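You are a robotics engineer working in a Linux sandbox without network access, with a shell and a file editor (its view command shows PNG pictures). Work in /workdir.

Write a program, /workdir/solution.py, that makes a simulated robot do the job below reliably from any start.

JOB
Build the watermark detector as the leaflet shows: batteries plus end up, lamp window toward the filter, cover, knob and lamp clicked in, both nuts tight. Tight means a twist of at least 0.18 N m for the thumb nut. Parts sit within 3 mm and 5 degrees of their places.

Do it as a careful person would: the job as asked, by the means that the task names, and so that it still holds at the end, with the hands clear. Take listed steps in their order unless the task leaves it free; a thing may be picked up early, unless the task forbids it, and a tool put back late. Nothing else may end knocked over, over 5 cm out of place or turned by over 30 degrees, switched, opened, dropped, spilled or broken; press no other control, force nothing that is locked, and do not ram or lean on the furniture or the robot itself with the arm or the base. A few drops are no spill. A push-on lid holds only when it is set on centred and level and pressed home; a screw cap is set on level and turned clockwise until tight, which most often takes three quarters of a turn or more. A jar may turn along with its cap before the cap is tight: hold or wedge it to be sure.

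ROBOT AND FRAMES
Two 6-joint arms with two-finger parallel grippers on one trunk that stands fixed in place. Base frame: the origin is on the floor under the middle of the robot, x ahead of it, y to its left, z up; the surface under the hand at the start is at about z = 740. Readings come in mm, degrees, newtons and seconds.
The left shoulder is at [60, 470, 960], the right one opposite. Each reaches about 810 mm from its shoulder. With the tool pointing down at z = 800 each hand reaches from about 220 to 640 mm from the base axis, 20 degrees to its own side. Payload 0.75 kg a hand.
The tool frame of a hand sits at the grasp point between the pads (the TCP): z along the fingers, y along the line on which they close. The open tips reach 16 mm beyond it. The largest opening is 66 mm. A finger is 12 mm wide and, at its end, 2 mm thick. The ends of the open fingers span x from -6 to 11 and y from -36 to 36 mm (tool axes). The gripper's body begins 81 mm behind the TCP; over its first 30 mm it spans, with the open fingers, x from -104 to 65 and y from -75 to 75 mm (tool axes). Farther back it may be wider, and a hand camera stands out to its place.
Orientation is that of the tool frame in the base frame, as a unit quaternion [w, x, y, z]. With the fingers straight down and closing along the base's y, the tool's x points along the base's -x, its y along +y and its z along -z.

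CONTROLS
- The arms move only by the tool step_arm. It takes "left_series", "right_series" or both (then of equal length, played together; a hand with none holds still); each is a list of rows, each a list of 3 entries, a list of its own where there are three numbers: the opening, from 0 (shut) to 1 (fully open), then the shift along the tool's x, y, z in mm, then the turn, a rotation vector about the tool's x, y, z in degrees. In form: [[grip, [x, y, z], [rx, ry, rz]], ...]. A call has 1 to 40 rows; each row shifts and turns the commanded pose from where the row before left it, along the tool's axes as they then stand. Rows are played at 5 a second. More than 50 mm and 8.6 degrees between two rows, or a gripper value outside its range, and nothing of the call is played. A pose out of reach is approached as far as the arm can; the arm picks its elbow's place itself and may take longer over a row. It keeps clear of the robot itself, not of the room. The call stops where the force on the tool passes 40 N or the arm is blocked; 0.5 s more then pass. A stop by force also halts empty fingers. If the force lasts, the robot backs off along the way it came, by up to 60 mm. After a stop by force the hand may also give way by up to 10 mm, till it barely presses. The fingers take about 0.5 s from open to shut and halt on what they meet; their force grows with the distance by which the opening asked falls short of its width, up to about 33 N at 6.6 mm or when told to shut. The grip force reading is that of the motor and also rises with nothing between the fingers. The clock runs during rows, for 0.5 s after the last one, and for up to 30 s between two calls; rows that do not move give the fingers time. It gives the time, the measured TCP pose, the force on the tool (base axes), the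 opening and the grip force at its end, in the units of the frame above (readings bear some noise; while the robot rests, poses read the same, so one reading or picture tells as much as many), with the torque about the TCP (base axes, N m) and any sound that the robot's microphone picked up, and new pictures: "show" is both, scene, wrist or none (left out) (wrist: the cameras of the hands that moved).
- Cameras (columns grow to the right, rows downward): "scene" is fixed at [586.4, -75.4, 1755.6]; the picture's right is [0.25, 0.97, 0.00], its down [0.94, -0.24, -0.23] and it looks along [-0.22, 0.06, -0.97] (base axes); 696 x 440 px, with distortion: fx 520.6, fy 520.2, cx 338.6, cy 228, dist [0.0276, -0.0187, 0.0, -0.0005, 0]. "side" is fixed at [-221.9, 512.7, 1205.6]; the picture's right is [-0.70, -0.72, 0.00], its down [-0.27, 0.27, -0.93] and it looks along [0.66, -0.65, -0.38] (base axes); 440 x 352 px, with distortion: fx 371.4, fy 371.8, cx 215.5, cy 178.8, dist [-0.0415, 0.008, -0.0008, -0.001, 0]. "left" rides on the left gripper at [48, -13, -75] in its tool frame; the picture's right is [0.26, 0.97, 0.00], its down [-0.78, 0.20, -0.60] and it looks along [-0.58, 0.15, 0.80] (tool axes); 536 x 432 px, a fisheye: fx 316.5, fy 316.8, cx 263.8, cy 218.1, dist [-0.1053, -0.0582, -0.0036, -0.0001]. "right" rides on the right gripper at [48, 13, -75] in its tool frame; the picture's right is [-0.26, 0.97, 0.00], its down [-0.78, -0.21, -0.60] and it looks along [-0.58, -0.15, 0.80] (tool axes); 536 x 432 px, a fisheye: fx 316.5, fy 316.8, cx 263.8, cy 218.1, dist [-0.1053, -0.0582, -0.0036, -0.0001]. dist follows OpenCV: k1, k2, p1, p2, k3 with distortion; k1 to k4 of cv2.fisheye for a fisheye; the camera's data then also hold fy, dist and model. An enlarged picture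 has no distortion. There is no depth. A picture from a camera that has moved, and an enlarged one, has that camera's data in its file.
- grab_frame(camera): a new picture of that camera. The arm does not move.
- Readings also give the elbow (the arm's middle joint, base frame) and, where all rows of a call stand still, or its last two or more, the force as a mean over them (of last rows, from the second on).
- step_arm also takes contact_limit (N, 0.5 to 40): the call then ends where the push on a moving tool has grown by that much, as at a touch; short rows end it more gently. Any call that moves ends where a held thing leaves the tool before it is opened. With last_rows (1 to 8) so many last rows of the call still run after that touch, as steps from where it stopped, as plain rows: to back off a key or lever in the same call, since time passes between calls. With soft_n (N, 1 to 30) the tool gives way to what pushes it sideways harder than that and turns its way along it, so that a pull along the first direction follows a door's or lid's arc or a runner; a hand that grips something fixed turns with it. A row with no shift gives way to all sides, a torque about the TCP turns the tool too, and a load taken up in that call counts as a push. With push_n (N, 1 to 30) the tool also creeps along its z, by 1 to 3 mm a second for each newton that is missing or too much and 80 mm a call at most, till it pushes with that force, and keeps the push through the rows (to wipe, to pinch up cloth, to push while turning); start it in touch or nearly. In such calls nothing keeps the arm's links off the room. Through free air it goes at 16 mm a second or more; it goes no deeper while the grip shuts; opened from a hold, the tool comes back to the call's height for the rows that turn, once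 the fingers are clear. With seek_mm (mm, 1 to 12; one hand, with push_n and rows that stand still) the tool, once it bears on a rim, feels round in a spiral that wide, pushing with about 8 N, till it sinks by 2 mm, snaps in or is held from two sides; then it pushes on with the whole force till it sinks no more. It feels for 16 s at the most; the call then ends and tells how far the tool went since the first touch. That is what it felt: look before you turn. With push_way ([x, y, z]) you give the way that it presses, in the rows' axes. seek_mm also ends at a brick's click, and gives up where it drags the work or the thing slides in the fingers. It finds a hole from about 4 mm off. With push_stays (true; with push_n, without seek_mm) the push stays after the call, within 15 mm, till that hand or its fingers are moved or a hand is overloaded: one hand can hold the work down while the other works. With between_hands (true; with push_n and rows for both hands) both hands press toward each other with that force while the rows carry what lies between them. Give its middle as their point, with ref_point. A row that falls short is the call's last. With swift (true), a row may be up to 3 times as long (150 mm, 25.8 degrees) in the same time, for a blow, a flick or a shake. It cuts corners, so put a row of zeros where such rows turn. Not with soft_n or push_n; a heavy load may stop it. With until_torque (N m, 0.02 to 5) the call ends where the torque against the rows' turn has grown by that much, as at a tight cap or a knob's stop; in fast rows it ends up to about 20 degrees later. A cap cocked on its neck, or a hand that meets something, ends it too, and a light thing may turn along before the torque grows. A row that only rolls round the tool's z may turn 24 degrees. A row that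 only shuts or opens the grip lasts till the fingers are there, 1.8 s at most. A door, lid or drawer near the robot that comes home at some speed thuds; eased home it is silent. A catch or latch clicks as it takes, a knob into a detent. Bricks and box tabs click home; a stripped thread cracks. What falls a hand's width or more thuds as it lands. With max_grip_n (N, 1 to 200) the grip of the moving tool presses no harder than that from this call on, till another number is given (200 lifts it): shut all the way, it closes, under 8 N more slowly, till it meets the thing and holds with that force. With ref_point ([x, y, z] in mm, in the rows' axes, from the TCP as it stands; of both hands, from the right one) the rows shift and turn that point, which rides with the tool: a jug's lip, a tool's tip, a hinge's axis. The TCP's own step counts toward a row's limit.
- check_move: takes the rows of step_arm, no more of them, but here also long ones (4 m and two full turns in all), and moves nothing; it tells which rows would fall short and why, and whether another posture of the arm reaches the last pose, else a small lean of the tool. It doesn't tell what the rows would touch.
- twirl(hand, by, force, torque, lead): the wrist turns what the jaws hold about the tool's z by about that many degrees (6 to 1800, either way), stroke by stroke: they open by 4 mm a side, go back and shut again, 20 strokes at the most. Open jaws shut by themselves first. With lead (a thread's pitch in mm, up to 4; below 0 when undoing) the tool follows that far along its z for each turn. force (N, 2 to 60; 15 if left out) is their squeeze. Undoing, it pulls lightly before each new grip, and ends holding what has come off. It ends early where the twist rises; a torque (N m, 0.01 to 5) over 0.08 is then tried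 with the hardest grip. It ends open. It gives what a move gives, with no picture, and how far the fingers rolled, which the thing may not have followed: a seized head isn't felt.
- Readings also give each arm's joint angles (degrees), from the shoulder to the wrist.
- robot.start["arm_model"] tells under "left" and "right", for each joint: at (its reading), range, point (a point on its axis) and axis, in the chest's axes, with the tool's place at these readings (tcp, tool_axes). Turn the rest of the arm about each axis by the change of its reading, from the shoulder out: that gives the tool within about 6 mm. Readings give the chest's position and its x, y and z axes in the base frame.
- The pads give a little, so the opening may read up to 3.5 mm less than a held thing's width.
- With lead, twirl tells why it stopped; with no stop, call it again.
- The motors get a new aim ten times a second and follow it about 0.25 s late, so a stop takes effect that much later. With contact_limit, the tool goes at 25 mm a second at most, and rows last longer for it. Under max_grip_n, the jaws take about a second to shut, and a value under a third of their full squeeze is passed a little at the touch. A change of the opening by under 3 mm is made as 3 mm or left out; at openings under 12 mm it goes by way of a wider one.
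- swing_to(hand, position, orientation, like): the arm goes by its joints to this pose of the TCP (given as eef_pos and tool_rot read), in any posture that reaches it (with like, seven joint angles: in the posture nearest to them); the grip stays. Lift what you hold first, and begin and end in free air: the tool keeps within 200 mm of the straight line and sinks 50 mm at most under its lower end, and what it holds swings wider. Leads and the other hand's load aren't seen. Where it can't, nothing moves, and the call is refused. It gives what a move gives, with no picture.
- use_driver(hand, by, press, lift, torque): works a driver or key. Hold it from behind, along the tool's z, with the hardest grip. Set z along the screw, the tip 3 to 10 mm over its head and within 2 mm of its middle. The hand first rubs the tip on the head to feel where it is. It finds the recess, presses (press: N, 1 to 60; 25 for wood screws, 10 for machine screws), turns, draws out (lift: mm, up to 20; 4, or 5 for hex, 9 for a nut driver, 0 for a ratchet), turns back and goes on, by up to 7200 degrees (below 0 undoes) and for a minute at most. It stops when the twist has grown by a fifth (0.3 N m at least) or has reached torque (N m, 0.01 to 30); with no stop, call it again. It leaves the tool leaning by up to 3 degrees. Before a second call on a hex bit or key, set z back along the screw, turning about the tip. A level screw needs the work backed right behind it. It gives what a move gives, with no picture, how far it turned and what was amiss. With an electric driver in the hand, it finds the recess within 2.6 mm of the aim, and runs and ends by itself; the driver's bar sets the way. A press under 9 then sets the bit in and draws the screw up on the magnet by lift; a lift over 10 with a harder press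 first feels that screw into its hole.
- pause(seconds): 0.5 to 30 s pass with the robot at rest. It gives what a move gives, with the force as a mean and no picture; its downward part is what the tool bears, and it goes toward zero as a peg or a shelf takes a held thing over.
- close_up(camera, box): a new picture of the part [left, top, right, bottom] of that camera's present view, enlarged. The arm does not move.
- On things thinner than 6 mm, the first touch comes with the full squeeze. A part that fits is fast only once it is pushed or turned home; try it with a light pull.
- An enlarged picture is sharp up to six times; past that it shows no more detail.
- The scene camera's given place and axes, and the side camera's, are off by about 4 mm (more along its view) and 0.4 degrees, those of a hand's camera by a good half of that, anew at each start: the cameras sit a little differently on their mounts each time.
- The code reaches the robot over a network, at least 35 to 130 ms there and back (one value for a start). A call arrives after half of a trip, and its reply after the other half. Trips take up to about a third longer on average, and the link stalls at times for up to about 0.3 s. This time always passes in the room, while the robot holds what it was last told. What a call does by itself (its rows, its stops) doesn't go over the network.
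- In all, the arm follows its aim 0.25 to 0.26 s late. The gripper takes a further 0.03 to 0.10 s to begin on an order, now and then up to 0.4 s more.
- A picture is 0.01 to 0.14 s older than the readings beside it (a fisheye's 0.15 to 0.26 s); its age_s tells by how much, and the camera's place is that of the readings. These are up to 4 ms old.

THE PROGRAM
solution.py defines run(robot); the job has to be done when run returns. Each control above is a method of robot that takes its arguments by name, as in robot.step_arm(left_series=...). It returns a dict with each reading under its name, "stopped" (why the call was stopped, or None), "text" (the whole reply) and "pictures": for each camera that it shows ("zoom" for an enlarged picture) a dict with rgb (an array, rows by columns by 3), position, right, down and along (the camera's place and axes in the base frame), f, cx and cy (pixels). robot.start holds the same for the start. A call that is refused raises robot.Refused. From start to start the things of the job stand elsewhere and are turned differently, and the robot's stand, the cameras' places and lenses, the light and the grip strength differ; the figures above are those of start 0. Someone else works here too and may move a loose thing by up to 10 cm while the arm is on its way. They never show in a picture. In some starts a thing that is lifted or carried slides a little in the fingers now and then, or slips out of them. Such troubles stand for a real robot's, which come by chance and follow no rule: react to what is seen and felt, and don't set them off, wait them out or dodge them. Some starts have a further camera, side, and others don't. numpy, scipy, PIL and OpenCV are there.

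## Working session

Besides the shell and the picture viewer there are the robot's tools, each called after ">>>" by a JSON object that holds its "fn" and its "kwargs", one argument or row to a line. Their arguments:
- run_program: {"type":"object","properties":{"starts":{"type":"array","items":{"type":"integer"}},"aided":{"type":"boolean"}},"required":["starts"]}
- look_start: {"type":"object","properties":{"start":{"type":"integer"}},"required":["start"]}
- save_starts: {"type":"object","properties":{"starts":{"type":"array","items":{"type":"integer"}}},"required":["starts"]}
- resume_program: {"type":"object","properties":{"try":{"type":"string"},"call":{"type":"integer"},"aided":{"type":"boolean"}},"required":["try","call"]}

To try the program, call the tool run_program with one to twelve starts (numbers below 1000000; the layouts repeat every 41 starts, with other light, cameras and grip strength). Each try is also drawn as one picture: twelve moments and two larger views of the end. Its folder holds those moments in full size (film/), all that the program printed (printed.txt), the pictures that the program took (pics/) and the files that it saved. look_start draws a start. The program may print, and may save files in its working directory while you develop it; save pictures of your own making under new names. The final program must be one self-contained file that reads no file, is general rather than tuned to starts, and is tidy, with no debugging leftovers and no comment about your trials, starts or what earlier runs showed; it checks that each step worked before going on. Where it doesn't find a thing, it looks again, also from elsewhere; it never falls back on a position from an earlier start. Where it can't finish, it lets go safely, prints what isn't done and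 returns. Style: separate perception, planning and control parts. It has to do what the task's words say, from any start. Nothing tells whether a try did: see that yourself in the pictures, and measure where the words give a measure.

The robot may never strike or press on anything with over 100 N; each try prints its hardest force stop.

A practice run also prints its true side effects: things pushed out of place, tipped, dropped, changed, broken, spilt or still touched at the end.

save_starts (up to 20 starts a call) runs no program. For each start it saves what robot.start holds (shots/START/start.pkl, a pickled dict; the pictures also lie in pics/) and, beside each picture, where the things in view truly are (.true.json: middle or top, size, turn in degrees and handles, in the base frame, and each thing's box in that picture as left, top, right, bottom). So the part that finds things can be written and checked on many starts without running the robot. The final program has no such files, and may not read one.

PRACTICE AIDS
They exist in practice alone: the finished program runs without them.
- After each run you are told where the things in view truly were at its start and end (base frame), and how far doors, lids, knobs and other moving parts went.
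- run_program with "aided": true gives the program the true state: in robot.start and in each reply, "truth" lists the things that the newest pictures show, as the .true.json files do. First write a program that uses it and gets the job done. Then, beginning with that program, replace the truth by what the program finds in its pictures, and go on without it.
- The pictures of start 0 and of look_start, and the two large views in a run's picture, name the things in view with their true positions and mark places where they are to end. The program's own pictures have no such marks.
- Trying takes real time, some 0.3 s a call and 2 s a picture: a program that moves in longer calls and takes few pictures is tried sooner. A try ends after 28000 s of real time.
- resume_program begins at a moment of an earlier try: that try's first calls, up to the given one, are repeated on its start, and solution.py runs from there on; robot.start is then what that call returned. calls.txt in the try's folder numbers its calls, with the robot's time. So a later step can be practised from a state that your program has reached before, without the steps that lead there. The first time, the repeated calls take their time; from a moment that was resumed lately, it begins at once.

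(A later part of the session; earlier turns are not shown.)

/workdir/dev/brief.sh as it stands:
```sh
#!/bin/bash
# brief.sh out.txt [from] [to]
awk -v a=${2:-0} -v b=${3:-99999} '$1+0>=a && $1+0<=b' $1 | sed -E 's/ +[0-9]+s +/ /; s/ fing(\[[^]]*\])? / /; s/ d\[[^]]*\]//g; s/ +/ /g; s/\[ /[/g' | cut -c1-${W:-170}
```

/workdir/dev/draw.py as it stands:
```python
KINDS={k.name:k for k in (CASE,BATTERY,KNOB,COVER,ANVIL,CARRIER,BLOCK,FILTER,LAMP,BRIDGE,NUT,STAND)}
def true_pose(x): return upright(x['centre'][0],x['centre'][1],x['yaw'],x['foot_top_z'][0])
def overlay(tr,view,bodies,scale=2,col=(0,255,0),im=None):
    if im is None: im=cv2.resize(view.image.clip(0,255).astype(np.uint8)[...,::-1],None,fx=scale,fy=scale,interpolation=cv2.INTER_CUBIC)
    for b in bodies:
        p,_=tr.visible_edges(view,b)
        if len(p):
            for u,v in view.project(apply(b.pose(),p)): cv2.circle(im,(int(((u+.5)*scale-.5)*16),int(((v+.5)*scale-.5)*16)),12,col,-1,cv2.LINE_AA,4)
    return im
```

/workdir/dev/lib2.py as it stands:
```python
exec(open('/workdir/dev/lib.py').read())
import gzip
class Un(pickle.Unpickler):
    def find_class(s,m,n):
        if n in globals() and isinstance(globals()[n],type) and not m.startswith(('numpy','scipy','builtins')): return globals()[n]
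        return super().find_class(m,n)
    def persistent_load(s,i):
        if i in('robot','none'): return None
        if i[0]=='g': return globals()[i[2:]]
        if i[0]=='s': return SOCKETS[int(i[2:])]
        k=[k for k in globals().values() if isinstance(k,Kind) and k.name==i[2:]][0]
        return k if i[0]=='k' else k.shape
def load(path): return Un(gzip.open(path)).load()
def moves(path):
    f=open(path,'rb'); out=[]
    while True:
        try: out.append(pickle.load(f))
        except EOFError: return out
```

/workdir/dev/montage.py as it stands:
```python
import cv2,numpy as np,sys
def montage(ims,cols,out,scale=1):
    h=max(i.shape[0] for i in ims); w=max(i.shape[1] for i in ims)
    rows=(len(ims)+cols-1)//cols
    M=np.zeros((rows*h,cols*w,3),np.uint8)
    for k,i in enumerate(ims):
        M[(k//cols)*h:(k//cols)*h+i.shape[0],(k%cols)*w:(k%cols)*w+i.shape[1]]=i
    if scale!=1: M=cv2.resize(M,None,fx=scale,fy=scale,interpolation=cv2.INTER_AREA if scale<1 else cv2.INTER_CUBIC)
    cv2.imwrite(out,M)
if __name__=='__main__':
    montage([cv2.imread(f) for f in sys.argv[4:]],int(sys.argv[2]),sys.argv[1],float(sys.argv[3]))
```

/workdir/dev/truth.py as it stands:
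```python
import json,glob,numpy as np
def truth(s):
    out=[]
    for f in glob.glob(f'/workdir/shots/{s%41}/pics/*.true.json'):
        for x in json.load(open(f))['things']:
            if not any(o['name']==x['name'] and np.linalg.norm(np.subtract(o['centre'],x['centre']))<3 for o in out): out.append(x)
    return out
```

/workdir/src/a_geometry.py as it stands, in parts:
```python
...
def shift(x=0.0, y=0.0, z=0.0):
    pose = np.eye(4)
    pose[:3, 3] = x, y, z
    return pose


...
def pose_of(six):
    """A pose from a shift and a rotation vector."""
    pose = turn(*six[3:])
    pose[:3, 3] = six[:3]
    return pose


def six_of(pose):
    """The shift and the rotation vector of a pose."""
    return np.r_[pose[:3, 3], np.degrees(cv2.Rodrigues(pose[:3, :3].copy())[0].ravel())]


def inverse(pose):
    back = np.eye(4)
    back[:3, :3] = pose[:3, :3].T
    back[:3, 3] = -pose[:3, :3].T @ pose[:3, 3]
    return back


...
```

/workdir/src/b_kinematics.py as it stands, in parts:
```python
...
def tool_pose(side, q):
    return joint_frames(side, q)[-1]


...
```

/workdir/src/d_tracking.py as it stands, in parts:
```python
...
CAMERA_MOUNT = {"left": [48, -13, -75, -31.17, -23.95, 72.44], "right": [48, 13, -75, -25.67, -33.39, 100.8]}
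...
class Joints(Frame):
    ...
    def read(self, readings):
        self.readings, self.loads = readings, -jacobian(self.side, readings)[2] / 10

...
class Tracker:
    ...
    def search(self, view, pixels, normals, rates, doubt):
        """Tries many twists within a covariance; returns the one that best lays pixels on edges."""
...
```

```bash
cd /workdir; W=200 dev/brief.sh runs/018_start5/out.txt 490 600 | grep -v fingers
```

```text
 491 look r case[0.0, 0.0] seen1 bridg[0.98]
 491 trim [-0.29 0.33 0.39] -> [-0.29 0.33 0.39] n 0 h 1.3
 494 look r case[0.0, 0.0] seen1 bridg[0.98]
 495 ENTER right bridg [22. -14. 82.]
 498 look r case[1.0] seen4 bridg[0.99] incase[23.8 -14.5 121.4] lean0.3 yaw-0.5 TRUE[23.1 -13.9] z120.0 t1
 500 look r case[1.0] seen4 bridg[0.99] incase[23.5 -15.3 107.2] lean0.4 yaw-0.0 TRUE[23.1 -13.9] z106.0 t1
 502 trim [0.62 2.53 0.03] -> [0.06 -0.38 0.04] n 2 h 2.0
 503 dip 7.0 moved [-1. -0.77 -5.51] F [-0.1 -0.2 0.3]
 504 look r case[1.0] seen5 bridg[0.98] incase[21.8 -14.7 100.2] lean0.6 yaw-0.0 TRUE[20.9 -13.7] z100.0 t1
 504 PUSH_HOME right bridg [22. -14. 82.]
 507 dip 4.0 moved [0.21 0.22 0.01] F [-1.2 -1.6 16.9]
 509 look r case[0.93] seen5 bridg[0.98] incase[21.4 -13.3 88. ] lean0.4 yaw-0.1 TRUE[20.6 -12.4] z88.0 t0
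 514 trim [0.98 1.51 0.22] -> [0.97 1.35 0.22] n 4 h 12.5
 517 dip 4.0 moved [0.08 -0.01 -0.11] F [-1.6 -3.9 17.8]
 519 look r case[0.95] seen5 bridg[0.98] incase[21.6 -13.4 88. ] lean0.3 yaw-0.2 TRUE[20.9 -13.7] z88.0 t0
 524 trim [1.05 1.81 0.21] -> [0.67 1.54 0.22] n 4 h 12.8
 527 dip 4.0 moved [-0.02 0.07 0.03] F [-3.1 -1.5 15.1]
 529 look r case[0.98] seen5 bridg[0.96] incase[21.6 -13.4 88. ] lean0.4 yaw-0.2 TRUE[20.9 -13.7] z88.0 t0
 534 trim [1.2 1.74 0.19] -> [1.01 1.55 0.16] n 4 h 12.5
 534 TROUBLE the pressure bridge does not go home
 534 FREE_HAND right
 537 look r case[1.0] seen3 bridg[0.99] incase[22. -13.1 123.4] lean0.5 yaw-0.3 TRUE[22.3 -13.4] z123.0 t1
 537 SET_DOWN right
 539 look r case[0.0, 0.0] seen2 bridg[1.0]
 542 dip 4.0 moved [0.29 0.29 -0.09] F [-5.4 -3.8 7.9]
 546 look r case[1.0] seen2 bridg[0.99]
 546 SURVEY
 552 survey nut:0:7 nut:0:7 bridg:0:6 ODD []
 552 FIT bridg
 552 TAKE right bridg w44 lean0 direct1
 555 look r case[1.0] seen2 bridg[0.98]
 556 trim [-0.57 -0.96 -0.32] -> [-0.57 -0.96 -0.32] n 0 h 0.7
 558 look r case[0.0, 0.0] seen1 bridg[1.0]
 558 trim [0.6 0.27 -0.27] -> [0.6 0.27 -0.27] n 0 h 2.8
 559 dip 2.8 moved [-0.88 -0.82 -2.96] F [0.6 0.8 1.6]
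 559 trim [0.54 0.22 -0.26] -> [0.54 0.22 -0.26] n 0 h -0.1
 562 look r case[0.0, 0.0] seen1 bridg[0.99]
 563 ENTER right bridg [22. -14. 82.]
 565 look r case[1.0] seen3 bridg[0.99] incase[24. -15. 120.8] lean0.7 yaw0.3 TRUE[23.5 -15.3] z120.0 t1
 567 look r case[1.0] seen4 bridg[0.99] incase[22.1 -13.1 110.4] lean0.2 yaw-0.3 TRUE[22.3 -13.4] z110.0 t0
 568 trim [-0.12 0.71 0.27] -> [0.34 0.2 0.1 ] n 1 h 5.0
 569 dip 10.0 moved [-0.64 -0.69 -10.24] F [1.3 1.6 1.2]
 570 look r case[1.0] seen4 bridg[0.97] incase[21.9 -14.5 98.7] lean0.3 yaw-0.0 TRUE[21.3 -15.1] z98.0 t0
 570 PUSH_HOME right bridg [22. -14. 82.]
 573 dip 4.0 moved [0. 0.1 -0.02] F [0. 0.5 16.3]
 575 look r case[0.96] seen5 bridg[0.98] incase[21.7 -12.9 88.2] lean0.7 yaw-0.0 TRUE[20.9 -13.7] z88.0 t0
 580 trim [0.61 1.31 -0.01] -> [0.3 0.84 0.09] n 4 h 11.2
 583 dip 4.0 moved [0.04 0.14 0.1 ] F [-4.1 -6.5 10.6]
 585 look r case[1.0] seen5 bridg[0.99] incase[21.8 -12.9 88.1] lean0.8 yaw-0.1 TRUE[21.4 -12.9] z88.0 t0
 590 trim [0.99 2.75 0.11] -> [-0.31 0.13 0.08] n 4 h 9.0
 592 dip 4.0 moved [-0.04 -0.04 -0.41] F [-0.8 -2. 1.1]
 594 look r case[0.98] seen5 bridg[0.99] incase[22.7 -14.7 82.2] lean0.3 yaw-0.1 TRUE[22.4 -15.2] z81.0 t1
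 598 look r case[0.98] seen6 bridg[0.99] incase[22.7 -14.5 82.2] lean0.2 yaw-0.1 TRUE[22.4 -15.2] z82.0 t0
 598 FIT nut
 598 TAKE right nut w27 lean0 direct1
 600 look r case[0.0, 0.0] seen1 nut[0.89]
```

```bash
cd /workdir; W=200 dev/brief.sh runs/018_start12/out.txt 575 625 | grep -v -E ' roll '; grep -h -E 'bridg.*incase.* 8[3-9]\.' runs/018_start{6,12}/out.txt | sed -E 's/.*incase/incase/' | head
```

```text
 575 fingers 0 -> 25.2 F [-0.5 -1.9 4.6]
 577 look r case[0.0, 0.0] seen1 nut[0.98]
 578 ENTER right nut [-20. -14. 91.]
 580 look r case[0.88] seen3 nut[0.96] incase[-19.4 -14.2 119.7] lean0.7 yaw-29.0 TRUE[-18.1 -16.3] z122.0 t0
 582 look r case[0.92] seen4 nut[0.94] incase[-21.2 -12.2 106.9] lean1.0 yaw-30.3 TRUE[-20.5 -13.6] z110.0 t1
 590 trim [-0.37 2.32 0.29] -> [0.23 0.18 0.77] n 8 h 3.4
 591 dip 8.4 moved [0.02 -0.13 -7.15] F [0. 0.8 4.2]
 592 look r case[0.77] seen5 nut[0.9] incase[-20.2 -15.2 101.1] lean0.8 yaw-31.2 TRUE[-20.3 -15.6] z103.0 t2
 594 dip 4.0 moved [0.11 0.02 0.03] F [-0.6 1.1 16.8]
 597 fingers 33 -> 33.0 F [3.6 0.8 0.1]
 599 look r case[0.92] seen5 nut[0.0] incase[-20. -14. 97.3] lean0.0 yaw-30.0 TRUE[-28.3 -31.7] z85.0 t90
 599 INSPECT nut 180
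 601 look r case[0.92] seen6 nut[0.0] incase[-20. -14. 97.3] lean0.0 yaw-30.0 TRUE[-28.3 -31.7] z85.0 t90
 601 INSPECT nut 120
 603 look r case[0.81] seen5 nut[0.0] incase[-20. -14. 97.3] lean0.0 yaw-30.0 TRUE[-28.3 -31.7] z85.0 t90
 603 INSPECT nut -120
 605 look r case[0.85] seen7 nut[0.0] incase[-20. -14. 97.3] lean0.0 yaw-30.0 TRUE[-28.3 -31.7] z85.0 t90
 605 lose nut [479.83 -195.15 844.05]
 605 TROUBLE the thumb nut does not sit in its place
 605 FREE_HAND right
 607 SURVEY
 616 survey MISSING ['nut']nut:0:12 ODD [('thumb nut', [483.0, -4.0, 747.0], 0), ('thumb nut', [484.0, -171.0, 844.0], 90)]
 616 SEARCH
 619 look r case[0.96] seen6
 619 seek MISSING ['nut']nut:0:12 ODD [('thumb nut', [483.0, -4.0, 747.0], 0), ('thumb nut', [484.0, -171.0, 844.0], 90)]
 621 look r case[0.9] seen5
 621 seek MISSING ['nut']nut:0:12 ODD [('thumb nut', [483.0, -4.0, 747.0], 0), ('thumb nut', [484.0, -171.0, 844.0], 90)]
 623 look r case[0.87] seen6
 623 seek MISSING ['nut']nut:0:12 ODD [('thumb nut', [483.0, -4.0, 747.0], 0), ('thumb nut', [484.0, -171.0, 844.0], 90)]
 625 look r case[0.95] seen6
 625 seek MISSING ['nut']nut:0:12 ODD [('thumb nut', [483.0, -4.0, 747.0], 0), ('thumb nut', [484.0, -171.0, 844.0], 90)]
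incase[ 21.5 -14.9  88.2] lean0.6 yaw0.1 TRUE[ 21.3 -15.2] z88.0 t0
incase[ 21.1 -14.9  88.2] lean0.6 yaw0.1 TRUE[ 21.1 -14.2] z88.0 t0
incase[ 21.1 -14.6  88.2] lean0.3 yaw0.1 TRUE[ 21.3 -15.2] z88.0 t0
incase[ 21.2 -14.8  88.1] lean0.4 yaw0.1 TRUE[ 21.6 -14.8] z88.0 t0
incase[ 21.2 -14.8  88.1] lean0.2 yaw0.1 TRUE[ 20.7 -14.9] z88.0 t1
incase[ 21.2 -14.9  88.7] lean0.2 yaw0.1 TRUE[ 20.9 -14.6] z88.0 t1
incase[ 21.1 -14.8  88.9] lean0.2 yaw0.1 TRUE[ 20.9 -14.6] z89.0 t1
```

```bash
cd /workdir; cat > dev/s1.py <<'E'
import re,sys,glob,collections
import numpy as np
R=collections.defaultdict(list)
for f in sorted(glob.glob('runs/01[678]_start*/out.txt')+glob.glob('runs/019*/out.txt')):
    inent=False; cur=[]
    for l in open(f):
        if 'ENTER' in l: inent=True; cur=[]; kind=l.split()[4]
        if inent and 'fingers' in l:
            inent=False
            if cur: R[kind].append((f[5:-8],cur))
        m=re.search(r'incase\[([^]]*)\].*TRUE\[([^]]*)\] z([\d.]+)',l)
        if inent and m: cur.append(np.r_[np.array(m[1].split(),float),np.array(m[2].split(),float),float(m[3])])
for k,v in R.items():
    b=np.array([np.mean([c[2]-c[5] for c in cur]) for f,cur in v]); print(k,len(v),'bias mean %.1f sd %.1f min %.1f max %.1f'%(b.mean(),b.std(),b.min(),b.max()),'looks',np.bincount([len(c) for f,c in v]))
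for f,cur in R['nut']: print(f,' '.join('%.1f/%.0f'%(c[2],c[5]) for c in cur[2:]), 'xy',(cur[-1][:2]-[(-20 if cur[-1][0]<0 else 64),-14]).round(1))
E
python3 dev/s1.py
```

```text
batte 28 bias mean -0.2 sd 0.6 min -1.5 max 0.8 looks [ 0  0  0  0 14 14]
knob 14 bias mean 0.8 sd 0.4 min 0.1 max 1.4 looks [0 0 0 0 6 7 1]
cover 14 bias mean 0.3 sd 0.2 min 0.1 max 1.0 looks [0 0 0 0 7 4 2 0 0 0 0 0 0 0 0 0 0 0 0 0 0 0 0 0 1]
plate 14 bias mean 1.2 sd 0.3 min 0.5 max 1.8 looks [ 0  0  0  0 10  3  1]
carri 12 bias mean 1.1 sd 0.3 min 0.7 max 1.9 looks [ 0  0  0  0 11  1]
block 13 bias mean 1.0 sd 0.3 min 0.8 max 1.6 looks [0 0 0 0 6 5 1 0 0 0 0 0 0 0 0 0 0 0 0 0 0 0 0 0 0 1]
filte 12 bias mean 0.5 sd 0.5 min -0.2 max 1.7 looks [0 0 0 0 7 4 0 0 0 0 0 0 0 0 0 0 1]
lamp 12 bias mean 0.7 sd 1.1 min 0.1 max 4.4 looks [0 0 0 0 5 3 3 0 0 0 0 1]
bridg 14 bias mean 0.9 sd 0.4 min 0.4 max 1.8 looks [0 0 0 0 7 3 1 2 1]
nut 21 bias mean 0.1 sd 1.2 min -2.4 max 4.6 looks [0 0 0 8 9 2 1 0 0 0 0 0 1]
016_start2 103.6/103 98.1/97 xy [-0.2  0.2]
017_start23 102.8/103 98.4/99 xy [0.  0.3]
017_start23 101.9/102 100.2/100 xy [0.1 0.3]
018_start0 101.3/102 xy [ 0.1 -0.1]
018_start0 101.2/101 xy [0.1 0.4]
018_start1 103.9/104 97.8/98 xy [ 0.  -0.7]
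018_start1 103.1/103 102.5/103 102.0/102 101.6/101 xy [0.1 0.1]
018_start12 101.1/103 xy [-0.2 -1.2]
018_start12 106.9/101 99.1/93 xy [-0.5  1.3]
018_start2 102.3/101 100.9/100 xy [0.  0.1]
018_start2 103.7/104 103.0/103 100.6/100 xy [-0.2  0.3]
018_start3 103.4/104 103.3/104 103.3/104 103.3/104 119.0/120 110.3/111 103.3/104 103.2/104 103.2/104 99.4/100 xy [-1.7  0.3]
018_start3 103.3/104 103.4/104 98.7/99 xy [-0.3  0.4]
018_start37 98.8/99 xy [0.2 0. ]
018_start37 103.2/104 99.8/100 xy [-0.1  0.6]
018_start5 100.4/99 xy [0.3 0. ]
018_start5 103.5/104 98.6/99 xy [0.3 0.5]
018_start6 100.1/100 xy [0.1 0. ]
018_start6 102.9/103 99.0/99 xy [-0.1 -0.9]
018_start8 100.0/100 xy [-0.9  0.4]
018_start8 100.7/99 xy [-0.2 -0.1]
```

View /workdir/runs/018_start12/ov/0592.jpg

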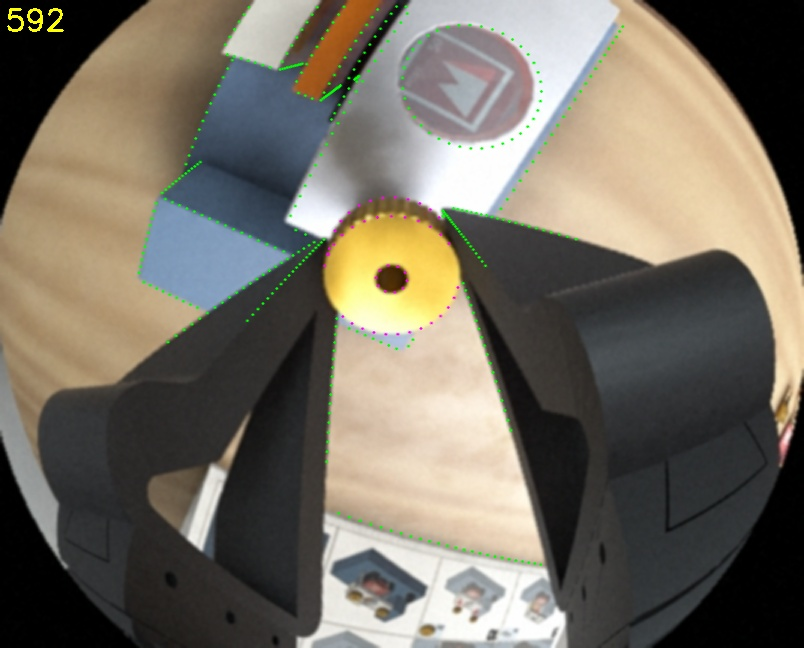

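```bash
cd /workdir; awk '$1+0>=497 && $1+0<=577' runs/018_start12/out.txt | grep -E 'look|[A-Z]{4}|survey|adopt' | sed -E 's/ +[0-9]+s +/ /; s/ +/ /g; s/\[ /[/g' | cut -c1-190; echo; awk '$1+0>=630 && $1+0<=665' runs/018_start12/out.txt | grep -E 'look|[A-Z]{4}|survey|adopt|dip' | sed -E 's/ +[0-9]+s +/ /; s/ +/ /g; s/\[ /[/g' | cut -c1-190
```

```text
 497 TROUBLE the pressure bridge does not go home
 497 FREE_HAND right
 500 look r fing case[1.0] d[-0.3 0.9 0.2] seen5 bridg[0.98] d[0. 0. 0. 0.1 0. 0.1] incase[20.8 -14.7 120.7] lean0.9 yaw0.1 TRUE[20.9 -14.6] z119.0 t1
 500 SET_DOWN right
 502 look r fing case[0.0, 0.0] d[0.2 -1.3 0.2] seen1 bridg[1.0] d[0. 0. -0. 0.2 -0.2 0. ]
 509 look r fing[0.87] case[0.74] d[-0.3 0.7 -0.4] seen2 bridg[0.99] d[0.6 -0.6 -0.2 0.2 -0.1 -0.2]
 509 SURVEY
 515 survey bridg:0:7 nut:0:14 nut:0:12 ODD []
 515 TAKE right bridg w44 lean0 direct1
 518 look r fing[0.89] case[1.0] d[0.5 -0.8 0.2] seen2 bridg[0.99] d[-1.2 -1.2 -0.3 0.1 -0.1 0.1]
 521 look r fing[0.94] case[1.0] d[-0.4 0.5 -0. ] seen2 bridg[1.0] d[0.2 0.3 -0.1 0.1 0.1 -0. ]
 527 look r fing case[0.0, 0.0] d[-0. -0.1 0.1] seen1 bridg[1.0] d[-0.5 0.3 0.2 0.4 0.1 0.1]
 528 ENTER right bridg [22. -14. 82.]
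 530 look r fing case[1.0] d[0.4 -0.5 -0.7] seen5 bridg[0.99] d[0. -0. 0. 0. 0.1 0. ] incase[23.6 -13.1 123.4] lean0.2 yaw0.0 TRUE[23.7 -12.2] z123.0 t1
 532 look r fing case[0.98] d[0.2 -0. 0.2] seen5 bridg[0.98] d[-0. 0. 0. 0.1 -0. 0. ] incase[22.2 -14.6 110.9] lean0.2 yaw0.1 TRUE[21.9 -14.4] z110.0 t1
 537 look r fing case[1.0] d[0.2 -0.1 0.3] seen5 bridg[0.99] d[0. -0. 0. 0.1 0. -0. ] incase[22.7 -13.6 98.9] lean0.4 yaw0.1 TRUE[22.8 -13.3] z97.0 t1
 537 PUSH_HOME right bridg [22. -14. 82.]
 542 look r fing case[0.98] d[-0.2 -0. -0.3] seen6 bridg[0.99] d[-0. -0.1 -0. -0.2 -0. -0. ] incase[22. -13.6 82.1] lean0.5 yaw0.1 TRUE[21.8 -13.4] z81.0 t1
 546 look r fing[0.88] case[0.93] d[-0.1 0.1 0.1] seen7 bridg[1.0] d[0. -0.6 0. 0.1 -0.1 -0. ] incase[22.1 -13.5 82.1] lean0.1 yaw0.1 TRUE[21.7 -12.5] z82.0 t0
 546 RELOCATE left nut w27 lean0 direct0 nut
 546 TAKE left nut w27 lean0 direct0
 550 look l fing[0.97] case[0.0, 0.0] d[-1.6 -0.3 0.3] seen2 nut[0.95] d[-0.8 -0.9 -0.8 -0.1 0.1 0.3]
 553 look l fing[0.97] case[0.0, 0.0] d[-0.3 -0.2 -0.4] seen2 nut[0.92] d[0.2 -0.2 0.2 -0. 0. 1. ]
 557 look l fing case[0.0, 0.0] d[0.2 0.2 1. ] seen2 nut[0.98] d[-0.1 0.5 0.1 0.3 -0.2 -0. ]
 558 SET_DOWN left nut None
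 560 look l fing case[0.84] d[-0.9 -0.2 -2.3] seen3 nut[1.0] d[0. -0. -0.1 0.2 0. -0. ]
 566 look l fing[0.97] case[0.94] d[1.7 -0.6 -0.7] seen6 nut[0.89] d[-0.4 -0. 0.8 -0.2 0.2 -0.1]
 566 TAKE right nut w27 lean0 direct1
 570 look r fing[0.98] case[0.0, 0.0] d[0.1 0.5 -1. ] seen1 nut[1.0] d[-1. -0.2 0.3 -0. -0.3 0. ]
 573 look r fing[0.98] case[0.0, 0.0] d[-0.1 -0.1 0.5] seen1 nut[0.95] d[0.2 0.3 -0.5 0. -0. 0.1]
 577 look r fing case[0.0, 0.0] d[-0. -0.1 -0.1] seen1 nut[0.98] d[0.6 0.4 0.3 0.2 -0.4 0. ]

 632 look r fing[0.97] case[0.0, 0.0] d[0. 0.1 -0.3] seen1 nut[0.89] d[-0.3 0.1 0.4 0. -0.1 -0.1]
 634 dip 1.7 moved [-0.93 -0.3 -2.21] F [1.6 1.9 1.7]
 637 look r fing case[0.0, 0.0] d[0. 0.1 0.1] seen2 nut[1.0] d[-0.4 0.6 -0.4 0.4 0.4 -0.2]
 638 SET_DOWN right nut None
 640 look r fing case[0.98] d[-0.9 0.1 -0.4] seen3 nut[1.0] d[0. 0.1 -0.1 0.4 0. -0.1]
 643 dip 4.0 moved [-0.08 -0.27 -0.63] F [-1.8 0.1 8.5]
 647 look r fing[0.86] case[0.96] d[-0. -0.1 0.3] seen6 nut[0.95] d[-0.5 -0.2 -0.5 0.1 0. 0. ]
 647 TAKE right nut w27 lean0 direct1
 649 look r fing[0.89] case[0.99] d[0.1 0. 0.1] seen3 nut[0.97] d[-0.2 -0. -0.2 0. -0. 0. ]
 652 look r fing[0.86] case[1.0] d[-0.2 0.1 -0.5] seen3 nut[0.94] d[0.3 0.2 0.4 0. 0.1 -0. ]
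 653 dip 1.7 moved [-1.02 -0.38 -2.41] F [-0.7 0.7 1.6]
 656 look r fing case[1.0] d[0.3 -0.2 0. ] seen3 nut[1.0] d[0.1 0. -0.2 0.7 -0.6 -0.1]
 657 ENTER right nut [-20. -14. 91.]
 659 look r fing case[0.84] d[1.3 -2.7 2.9] seen5 nut[0.96] d[0.2 0.1 -0. -0.3 0.3 -0. ] incase[-18.9 -12.1 126.2] lean1.1 yaw14.8 TRUE[-18.6 -12.4] z122.0 t1
 661 look r fing case[0.95] d[-0.3 0.8 -1.4] seen5 nut[1.0] d[0. 0. -0. 0. -0. -0.] incase[-21.8 -14.3 111.1] lean0.7 yaw14.8 TRUE[-21.5 -13.7] z109.0 t1
 663 dip 11.6 moved [-1.56 -0.5 -5.02] F [-2.9 -3.3 10.6]
 664 look r fing case[0.98] d[-0. 0.5 -0.7] seen5 nut[0.0, 0.94] d[1.4 0.7 2. 6.4 -13.8 0.1] incase[-20.3 -14.9 106.9] lean15.0 yaw14.2 TRUE[-19.5 -13.5] z101.0 t14
```

```bash
cd /workdir; f(){ echo "== $1"; awk -v a=$2 -v b=$3 '$1+0>=a && $1+0<=b' runs/018_start$1/out.txt | grep -E 'look|[A-Z]{4}|survey|adopt|lose' | sed -E 's/ +[0-9]+s +/ /; s/ +/ /g; s/\[ /[/g' | cut -c1-200; }; f 2 30 75; f 2 112 130; f 2 172 195; f 1 398 418; f 5 26 46
```

```text
== 2
 33 look r fing case[0.93] d[-0.1 -0.4 -0.5] seen6 batte[0.86] d[0.6 0.4 -0.2 0.4 0.5 -0.2]
 34 SET_DOWN right None 
 36 look r fing case[0.87] d[-0.5 0.1 -1.4] seen5 batte[0.89] d[-0.1 -0.1 0.3 0.1 -0.5 0.1]
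 43 look r fing[0.83] case[0.96] d[0. -0. -0.5] seen6 batte[0.93] d[-0.2 -0.1 0.4 0. -0. 0. ]
 43 SLIDE_CASE [-120. 0.]
 45 look r fing[0.86] case[0.0, 0.0] d[0.6 0. -0.1] seen0
 45 TROUBLE the detector case is not where it was
 45 FREE_HAND right
 47 SURVEY
 58 survey block:0:6 carri:0:6 lamp:0:2 batte:0:3 nut:0:3 nut:0:0 knob:0:2 batte:0:6 filte:0:1 bridg:0:5 plate:0:5 cover:0:2 ODD []
 58 MAKE_ROOM
 58 SLIDE_CASE [-120. 0.]
 61 look r fing[0.86] case[0.0, 0.0] d[0. 0.1 -0. ] seen0
 61 TROUBLE the detector case is not where it was
 61 FREE_HAND right
 63 SURVEY
 74 survey block:0:6 carri:0:6 lamp:0:2 batte:0:3 nut:0:4 nut:0:1 knob:0:2 batte:0:6 filte:0:1 bridg:0:5 plate:0:5 cover:0:2 ODD []
 74 MAKE_ROOM
 74 SLIDE_CASE [-120. 0.]
== 2
 115 look l fing[0.91] case[0.91] d[0.8 0.6 -0.6] seen3 lamp[0.93] d[-0.3 -6.6 1.3 0. -0.2 1.3]
 115 RELOCATE right nut w27 lean30 direct0 nut
 115 TAKE right nut w27 lean30 direct0
 119 look r fing[0.96] case[0.0, 0.0] d[-0.3 -0.6 1.4] seen0 nut[0.0, 0.0] d[1.1 0.3 0.4 0. -0.3 0.1]
 119 lose nut [657.04 -115.99 747.04]
 119 TROUBLE the thumb nut is not where it was
 119 FREE_HAND right
 121 SURVEY
 130 adopt nut 0.99
 130 survey block:0:6 carri:0:5 lamp:0:6 batte:0:5 nut:0:2 knob:0:5 batte:0:6 filte:0:3 bridg:0:3 plate:0:5 cover:0:4 nut:0:2 ODD []
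 130 GATHER
 130 RELOCATE right nut w27 lean35 direct0 nut
 130 TAKE right nut w27 lean35 direct0
== 2
 173 look r fing[0.84] case[0.0, 0.0] d[-0.4 0.8 -1. ] seen7 batte[0.9] d[-0.2 0.9 -1. 0.2 1. 0.2]
 176 look r fing[0.81] case[0.0, 0.0] d[0.1 0.4 0.1] seen7 batte[0.98] d[-0.4 0.5 -0.1 -0. -0. 2.1]
 179 TEXT step_arm stopped in row 7 (right hand): the held thing left the tool; the commanded pose is now the measured one
 179 TROUBLE stopped in row 7 (right hand): the held thing left the tool; the commanded pose is now the measured one
 179 FREE_HAND right
 180 lose batte [379.09 -303.26 792.38]
 181 SURVEY
 190 adopt batte 0.94
 190 survey block:0:5 carri:0:3 lamp:0:5 batte:0:4 nut:0:4 knob:0:5 filte:0:4 bridg:0:1 plate:0:4 cover:0:4 nut:0:3 batte:0:4 ODD []
 190 TAKE right batte w26 lean0 direct1
 193 look r fing[0.78] case[0.8] d[0.7 -1.3 0.3] seen8 batte[0.88] d[-0. -0.3 0.2 -0.1 -0. 0.6]
== 1
 400 look l fing[0.96] case[0.93] d[-0.2 -0.4 -0.4] seen5 filte[1.0] d[0.2 -0.8 0.4 0.1 0.3 -0.1] incase[22.6 19.4 18.1] lean0.1 yaw-0.1 TRUE[23. 19.4] z18.0 t0
 400 FIND_WINDOW lamp
 400 INSPECT lamp 175.39929340039123
 402 look l fing[0.89] case[0.95] d[0.3 0. 0.2] seen3 lamp[0.97] d[0.3 -1.7 -0.2 -0. 0.1 0.2]
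 402 TAKE left lamp w40 lean10 direct1
 404 look l fing[0.96] case[0.0, 0.87] d[10.1 4.3 -4.1] seen6 lamp[0.0, 0.98] d[4.3 9. 8.3 1.2 -0.6 0.4]
 404 TROUBLE the plug-in lamp is not where it was
 404 FREE_HAND left
 406 SURVEY
 413 survey bridg:0:9 nut:0:9 nut:0:4 lamp:0:10 ODD []
 413 FIND_WINDOW lamp
 413 RELOCATE left lamp w40 lean20 direct0 lamp
 413 TAKE left lamp w40 lean20 direct0
 416 look l fing[0.95] case[0.0, 0.0] d[1.7 -1.2 9.9] seen2 lamp[1.0] d[4.7 0.9 -7.4 0.9 -0.2 -0.7]
== 5
 26 look r fing[0.85] case[1.0] d[1.5 1.1 -0.6] seen6
 26 MAKE_ROOM
 26 RELOCATE left knob w22 lean0 direct0 None 
 26 TAKE left knob w22 lean0 direct0
 30 look l fing[0.98] case[1.0] d[-2. 0.1 0.3] seen4 knob[0.0, 0.0] d[1.2 -1.9 -0.5 -0.1 -0. -0.2]
 30 lose knob [316.56 112.91 748. ]
 30 TROUBLE the dimmer knob is not where it was
 30 FREE_HAND left
 32 SURVEY
 44 survey nut:0:3 block:0:11 nut:0:5 bridg:0:8 filte:0:6 batte:0:3 batte:0:5 carri:0:8 plate:0:5 cover:0:4 lamp:0:10 knob:0:3 ODD []
 44 MAKE_ROOM
 44 RELOCATE left batte w26 lean0 direct0 None 
 44 TAKE left batte w26 lean0 direct0
```

```bash
cd /workdir; python3 dev/montage.py view/m.jpg 3 0.62 runs/018_start2/ov/0045.jpg runs/018_start2/ov/0119.jpg runs/018_start1/ov/0402.jpg runs/018_start1/ov/0404.jpg runs/018_start1/ov/0416.jpg runs/018_start5/ov/0030.jpg; f(){ echo "== $1"; awk -v a=$2 -v b=$3 '$1+0>=a && $1+0<=b' runs/018_start$1/out.txt | grep -E 'look|[A-Z]{4}|survey|adopt|lose' | sed -E 's/ +[0-9]+s +/ /; s/ +/ /g; s/\[ /[/g' | cut -c1-200; }; f 7 345 360; f 8 93 108; f 12 147 163; f 1 416 430
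```

```text
== 7
 345 look r fing[0.96] case[0.98] d[0.1 -0.1 0. ] seen5 carri[0.79] d[0.3 -0.8 0.1 -0. 0.3 0.1] incase[21.6 -13.3 44. ] lean0.2 yaw0.1 TRUE[21.5 -13.4] z44.0 t0
 345 TAKE right block w44 lean0 direct1
 347 look r fing[0.95] case[0.0, 0.0] d[0.3 0.2 1.3] seen1 block[0.0, 0.0] d[-0.4 0.2 -0.8 -0.1 -0.1 -0. ]
 347 lose block [538.14 -389.95 754.11]
 347 TROUBLE the acrylic block is not where it was
 347 FREE_HAND right
 349 SURVEY
 356 adopt block 1.00
 356 survey bridg:0:7 lamp:0:6 filte:0:13 nut:0:11 nut:0:9 block:0:8 ODD []
 356 TAKE right block w44 lean0 direct1
 359 look r fing[0.96] case[0.0, 0.0] d[-0.5 -0.1 -0.5] seen1 block[0.99] d[-0.8 0. 1.3 -0. -0.6 0.5]
== 8
 95 look r fing[0.97] case[0.88] d[-1.4 0.5 0.6] seen1 batte[0.0, 0.0] d[-0.1 1.4 -0.1 0.4 0.1 -0. ]
 95 lose batte [272.13 -16.02 764.99]
 95 TROUBLE the battery is not where it was
 95 FREE_HAND right
 97 SURVEY
== 12
 150 look r fing[0.95] case[0.92] d[-1.1 -0.4 -0.5] seen4 batte[0.0, 0.0] d[0.5 0.4 0.3 0.1 -0.2 0.1]
 150 lose batte [379.83 -76.17 765.01]
 150 TROUBLE the battery is not where it was
 150 FREE_HAND right
 152 SURVEY
 162 adopt batte 0.84
 162 survey bridg:0:9 cover:0:16 filte:0:12 plate:0:7 knob:0:16 nut:0:13 nut:0:12 block:0:7 lamp:0:6 carri:0:5 batte:0:10 ODD []
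 162 TAKE right batte w26 lean0 direct1
== 1
 416 look l fing[0.95] case[0.0, 0.0] d[1.7 -1.2 9.9] seen2 lamp[1.0] d[4.7 0.9 -7.4 0.9 -0.2 -0.7]
 419 look l fing[0.95] case[0.0, 0.0] d[-0. 0.4 0.6] seen2 lamp[0.99] d[-0.5 0.1 -0.4 0. 0.1 0.2]
 423 look l fing case[0.0, 0.0] d[-0.2 0. 0.3] seen2 lamp[0.99] d[-0.5 -0.2 0.6 -0. 0.1 -0. ]
 424 SET_DOWN left lamp None
 426 look l fing case[1.0] d[-0.2 -3. -0.5] seen3 lamp[1.0] d[0. -0.2 0. 0. 0.1 -0. ]
```

View /workdir/view/m.jpg

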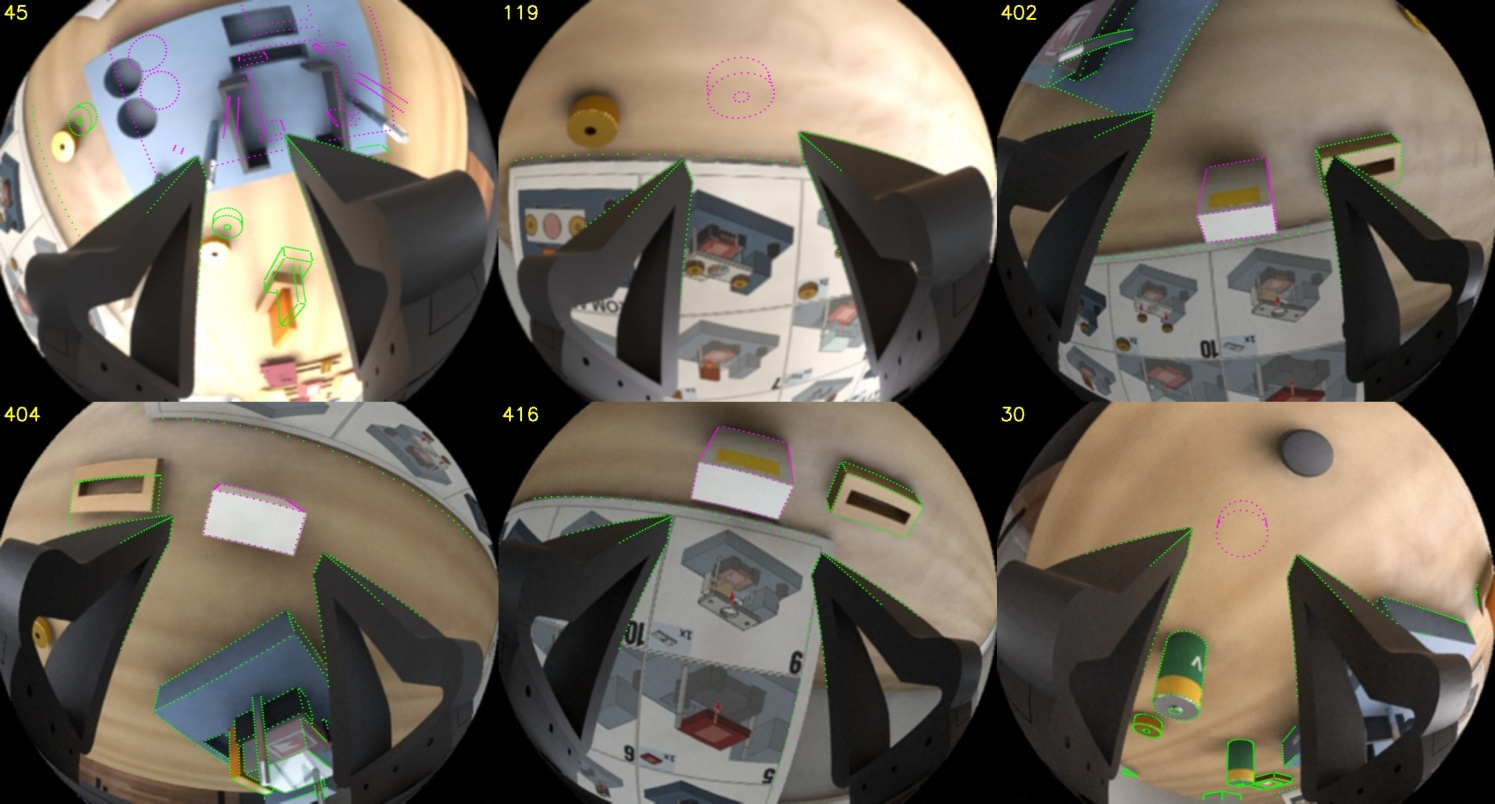

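```bash
cd /workdir; cat dev/lib.py; cat > dev/s2.py <<'E'
exec(open('/workdir/dev/lib2.py').read())
import glob
np.set_printoptions(suppress=True,linewidth=220,precision=1)
run,side=sys.argv[1:3]; a,b=map(int,sys.argv[3:5])
for f in sorted(glob.glob(f'/workdir/runs/{run}/st/look*.pkl')):
    n=int(f[-8:-4])
    if not a<=n<=b: continue
    scene,hand,focus,pic,truth=load(f)
    if hand.side!=side: continue
    j=hand.joints; sd=np.sqrt(np.diag(scene.tracker.covariance))
    print(n,j.readings.round(0),'off',j.local[:6],'sag',j.local[7:11],'sd',sd[j.slot][:6],'age',pic.get('age_s'))
E
python3 dev/s2.py 018_start2 right 0 100; python3 dev/s2.py 018_start1 left 385 430
```

```text
import glob,sys,pickle,time,os
sys.path.insert(0,'/workdir/dev')
for _f in sorted(glob.glob('/workdir/src/*.py')): exec(compile(open(_f).read(),_f,'exec'))
from montage import montage
from truth import truth
np.set_printoptions(suppress=True,linewidth=200,precision=2)
exec(open('/workdir/dev/draw.py').read())
20 [ 38.   9. 100.   0.  56.  -0.] off [0. 0. 0. 0. 0. 0.] sag [0. 0. 0. 0.] sd [1. 1. 1. 2. 2. 2.] age 0.24
22 [ 39.  33.  70.  -1.  75. -51.] off [-0.2  0.4 -0.7  0.5  2.5  0.4] sag [ 0.1 -0.3 -0.   0. ] sd [0.4 0.6 0.7 0.4 0.5 0.8] age 0.246
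24 [39. 34. 69. -1. 76. 51.] off [-0.8  0.3 -0.5  1.1  2.1 -0.5] sag [-0.1  0.1  0.   0.3] sd [0.3 0.6 0.7 0.3 0.4 0.5] age 0.253
26 [55. 39. 76. -1. 63. -5.] off [-0.8  0.1 -0.4  1.1  2.4 -0.4] sag [ 0.   0.1 -0.   0.3] sd [0.2 0.6 0.7 0.2 0.3 0.5] age 0.248
29 [55. 43. 78. -2. 57. -5.] off [-0.9  0.  -0.3  1.2  2.3 -0.5] sag [-0.   0.2 -0.   0.2] sd [0.2 0.5 0.6 0.2 0.3 0.4] age 0.247
33 [55. 41. 76. -2. 61. -7.] off [-0.9  0.  -0.3  1.1  2.3 -0.5] sag [-0.   0.2 -0.   0.2] sd [0.2 0.5 0.6 0.2 0.3 0.4] age 0.228
36 [ 29.  20. 116.  -3.  42.  -0.] off [-0.9  0.  -0.3  1.1  2.2 -0.5] sag [-0.   0.2 -0.   0.2] sd [0.2 0.5 0.6 0.2 0.3 0.4] age 0.243
43 [ 29.  18. 116.  -2.  45.  -1.] off [-0.9  0.  -0.2  1.1  2.3 -0.5] sag [-0.1 -0.   0.   0.2] sd [0.2 0.4 0.5 0.2 0.3 0.3] age 0.241
45 [ 40.  64.  17.  -1.  97. -54.] off [-0.9  0.1 -0.1  1.1  2.3 -0.5] sag [-0.1 -0.   0.   0.2] sd [0.2 0.4 0.4 0.1 0.2 0.3] age 0.229
61 [ 40.  63.  19.  -1.  96. -53.] off [-0.9  0.  -0.1  1.1  2.2 -0.5] sag [-0.1 -0.   0.   0.2] sd [0.2 0.4 0.4 0.1 0.2 0.3] age 0.245
77 [ 40.  63.  19.  -1.  96. -53.] off [-0.9  0.  -0.1  1.1  2.2 -0.5] sag [-0.1 -0.   0.   0.2] sd [0.2 0.4 0.4 0.1 0.2 0.3] age 0.251
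80 [ 40.  66.  30.  -1.  81. -53.] off [-0.9  0.4 -0.5  1.1  2.4 -0.6] sag [-0.3 -0.   0.   0.2] sd [0.2 0.4 0.4 0.1 0.2 0.3] age 0.253
91 [ 48.  34.  73.  -2.  72. -44.] off [-0.9  0.4 -0.4  1.1  2.3 -0.6] sag [-0.3 -0.   0.   0.2] sd [0.2 0.4 0.4 0.1 0.2 0.2] age 0.228
392 [-37.  35.  85.  -2.  54.   8.] off [-0.6  0.1 -0.2  0.2 -2.1 -0.7] sag [ 0.  -0.6 -0.3 -0.2] sd [0.1 0.2 0.2 0.1 0.1 0.1] age 0.186
396 [-37.  36.  85.  -1.  52.   8.] off [-0.6  0.1 -0.2  0.2 -2.1 -0.7] sag [ 0.  -0.6 -0.3 -0.2] sd [0.1 0.2 0.2 0.1 0.1 0.1] age 0.171
400 [-38.  32.  83.  -1.  58.   7.] off [-0.6  0.1 -0.2  0.2 -2.1 -0.7] sag [ 0.  -0.6 -0.2 -0.2] sd [0.1 0.2 0.2 0.1 0.1 0.1] age 0.196
402 [-27.  57.  40.  -0.  85.   3.] off [-0.6  0.1 -0.2  0.2 -2.1 -0.7] sag [ 0.  -0.5 -0.2 -0.2] sd [0.1 0.2 0.2 0.1 0.1 0.1] age 0.199
404 [-28.  66.  23.   4.  83. 157.] off [-0.6  0.1 -0.2  0.2 -2.1 -0.7] sag [ 0.  -0.5 -0.2 -0.2] sd [0.1 0.2 0.2 0.1 0.1 0.1] age 0.202
416 [-28.  55.  46.   9.  64. -28.] off [-0.5 -0.1 -0.1  0.2 -2.1 -0.7] sag [ 0.3 -0.6 -0.4 -0.1] sd [0.1 0.2 0.2 0.1 0.1 0.1] age 0.186
419 [-29.  58.  49.  10.  57. -29.] off [-0.5 -0.1 -0.1  0.2 -2.1 -0.7] sag [ 0.3 -0.6 -0.4 -0.1] sd [0.1 0.2 0.2 0.1 0.1 0.1] age 0.197
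423 [-29.  56.  49.  10.  59. -28.] off [-0.5 -0.1 -0.1  0.2 -2.1 -0.7] sag [ 0.3 -0.6 -0.4 -0.1] sd [0.1 0.2 0.2 0.1 0.1 0.1] age 0.171
426 [ -49.   24.  113.   29.   46. -100.] off [-0.5 -0.1 -0.1  0.2 -2.1 -0.7] sag [ 0.3 -0.6 -0.4 -0.1] sd [0.1 0.2 0.2 0.1 0.1 0.1] age 0.181
```

```bash
cd /workdir; awk '$1+0>=74 && $1+0<=92' runs/018_start2/out.txt | sed -E 's/ +[0-9]+s +/ /; s/ +/ /g; s/\[ /[/g' | cut -c1-200; cat > dev/s3.py <<'E'
exec(open('/workdir/dev/lib2.py').read())
np.set_printoptions(suppress=True,linewidth=220,precision=1)
for run,ns in (('018_start2',(43,45,61,77,80)),('018_start1',(402,404,416))):
  M=moves(f'/workdir/runs/{run}/moves.pkl')
  for n in ns:
    scene,hand,focus,pic,truth=load(f'/workdir/runs/{run}/st/look{n:04d}.pkl')
    P=shift(*pic['position']); P[:3,:3]=np.c_[pic['right'],pic['down'],pic['along']]
    Q=tool_pose(hand.side,hand.joints.readings)@pose_of(CAMERA_MOUNT[hand.side])
    m=[m for m in M if m['call']<=n and m['side']==hand.side][-1]
    print(run,n,'given cam vs readings',(P-Q)[:3,3],six_of(P@inverse(Q))[3:],'cmd-read',m['c']-m['q'],'last cmds',np.diff(m['cmds'][-5:,:3],axis=0).tolist() and np.diff(m['cmds'][-5:,1:3],axis=0).round(1).tolist())
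E
python3 dev/s3.py
```

```text
 74 survey block:0:6 carri:0:6 lamp:0:2 batte:0:3 nut:0:4 nut:0:1 knob:0:2 batte:0:6 filte:0:1 bridg:0:5 plate:0:5 cover:0:2 ODD []
 74 MAKE_ROOM
 74 SLIDE_CASE [-120. 0.]
 77 look r fing[0.84] case[0.91] d[-0.7 -2.1 0.3] seen5
 78 trim [-3. -0.22 0.18] -> [-3. -0.22 0.18] n 0 h -6.4
 80 look r fing[0.93] case[0.97] d[1.7 2.5 -0.8] seen4
 84 trim [-3.47 -2.33 0.43] -> [1.16 0.77 0.22] n 4 h -1.9
 85 fingers 0 -> 16.8 F [0.8 0.8 3.2]
 89 fingers 31 -> 30.7 F [-1.6 -2. -1.7]
 91 look r fing[0.97] case[0.93] d[1.1 0.5 0.4] seen3
 91 GATHER
 91 RELOCATE left lamp w24 lean41 direct0 lamp
 91 TAKE left lamp w24 lean41 direct0
018_start2 43 given cam vs readings [ 1.3 -1.5 -0.3] [ 0.1  0.  -0. ] cmd-read [-0.3 -2.1 -0.9 -0.   0.4 -0.2] last cmds [[-1.4, -0.3], [-0.8, -0.2], [-0.3, -0.1], [0.0, 0.0]]
018_start2 45 given cam vs readings [ 0.9 -1.  -2.3] [-0.2  0.3 -0. ] cmd-read [ 0.2 -1.5  0.6 -0.  -0.9 -0. ] last cmds [[4.0, -8.1], [2.5, -5.0], [0.9, -1.9], [0.0, 0.0]]
018_start2 61 given cam vs readings [ 1.  -0.6 -0.2] [ 0. -0.  0.] cmd-read [-0.3  1.3 -4.9  0.1  2.3 -0.4] last cmds [[4.3, -5.6], [2.6, -3.4], [1.0, -1.3], [0.0, 0.0]]
018_start2 77 given cam vs readings [ 1.3 -0.7 -0.4] [ 0.1 -0.   0. ] cmd-read [-0.2  1.4 -5.5  0.   2.  -0.2] last cmds [[4.1, -5.3], [2.5, -3.3], [0.9, -1.2], [0.0, 0.0]]
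018_start2 80 given cam vs readings [ 1.1 -0.9 -0.3] [0.  0.1 0. ] cmd-read [ 0.1 -1.   1.   0.1 -0.6 -0.1] last cmds [[0.3, 1.4], [0.3, 0.7], [0.1, 0.3], [0.0, 0.0]]
018_start1 402 given cam vs readings [ 0.3  0.8 -0.7] [ 0.1 -0.   0.1] cmd-read [ 0.1 -0.8  0.8  0.  -0.8 -0.1] last cmds [[1.3, 3.2], [0.4, 2.6], [0.1, 1.0], [0.0, 0.0]]
018_start1 404 given cam vs readings [-0.5  0.3 -2.2] [0.2 0.3 0. ] cmd-read [-0.1 -1.6 -2.5  0.   1.1  0.1] last cmds [[0.4, -0.7], [0.2, -0.5], [-3.3, 2.9], [0.0, 0.0]]
018_start1 416 given cam vs readings [ 0.5  1.4 -0.8] [ 0.1 -0.   0.1] cmd-read [ 0.1 -0.4 -0.3  0.2 -0.1 -0.2] last cmds [[2.9, -3.1], [1.8, -1.9], [0.4, 1.4], [0.0, 0.0]]
```

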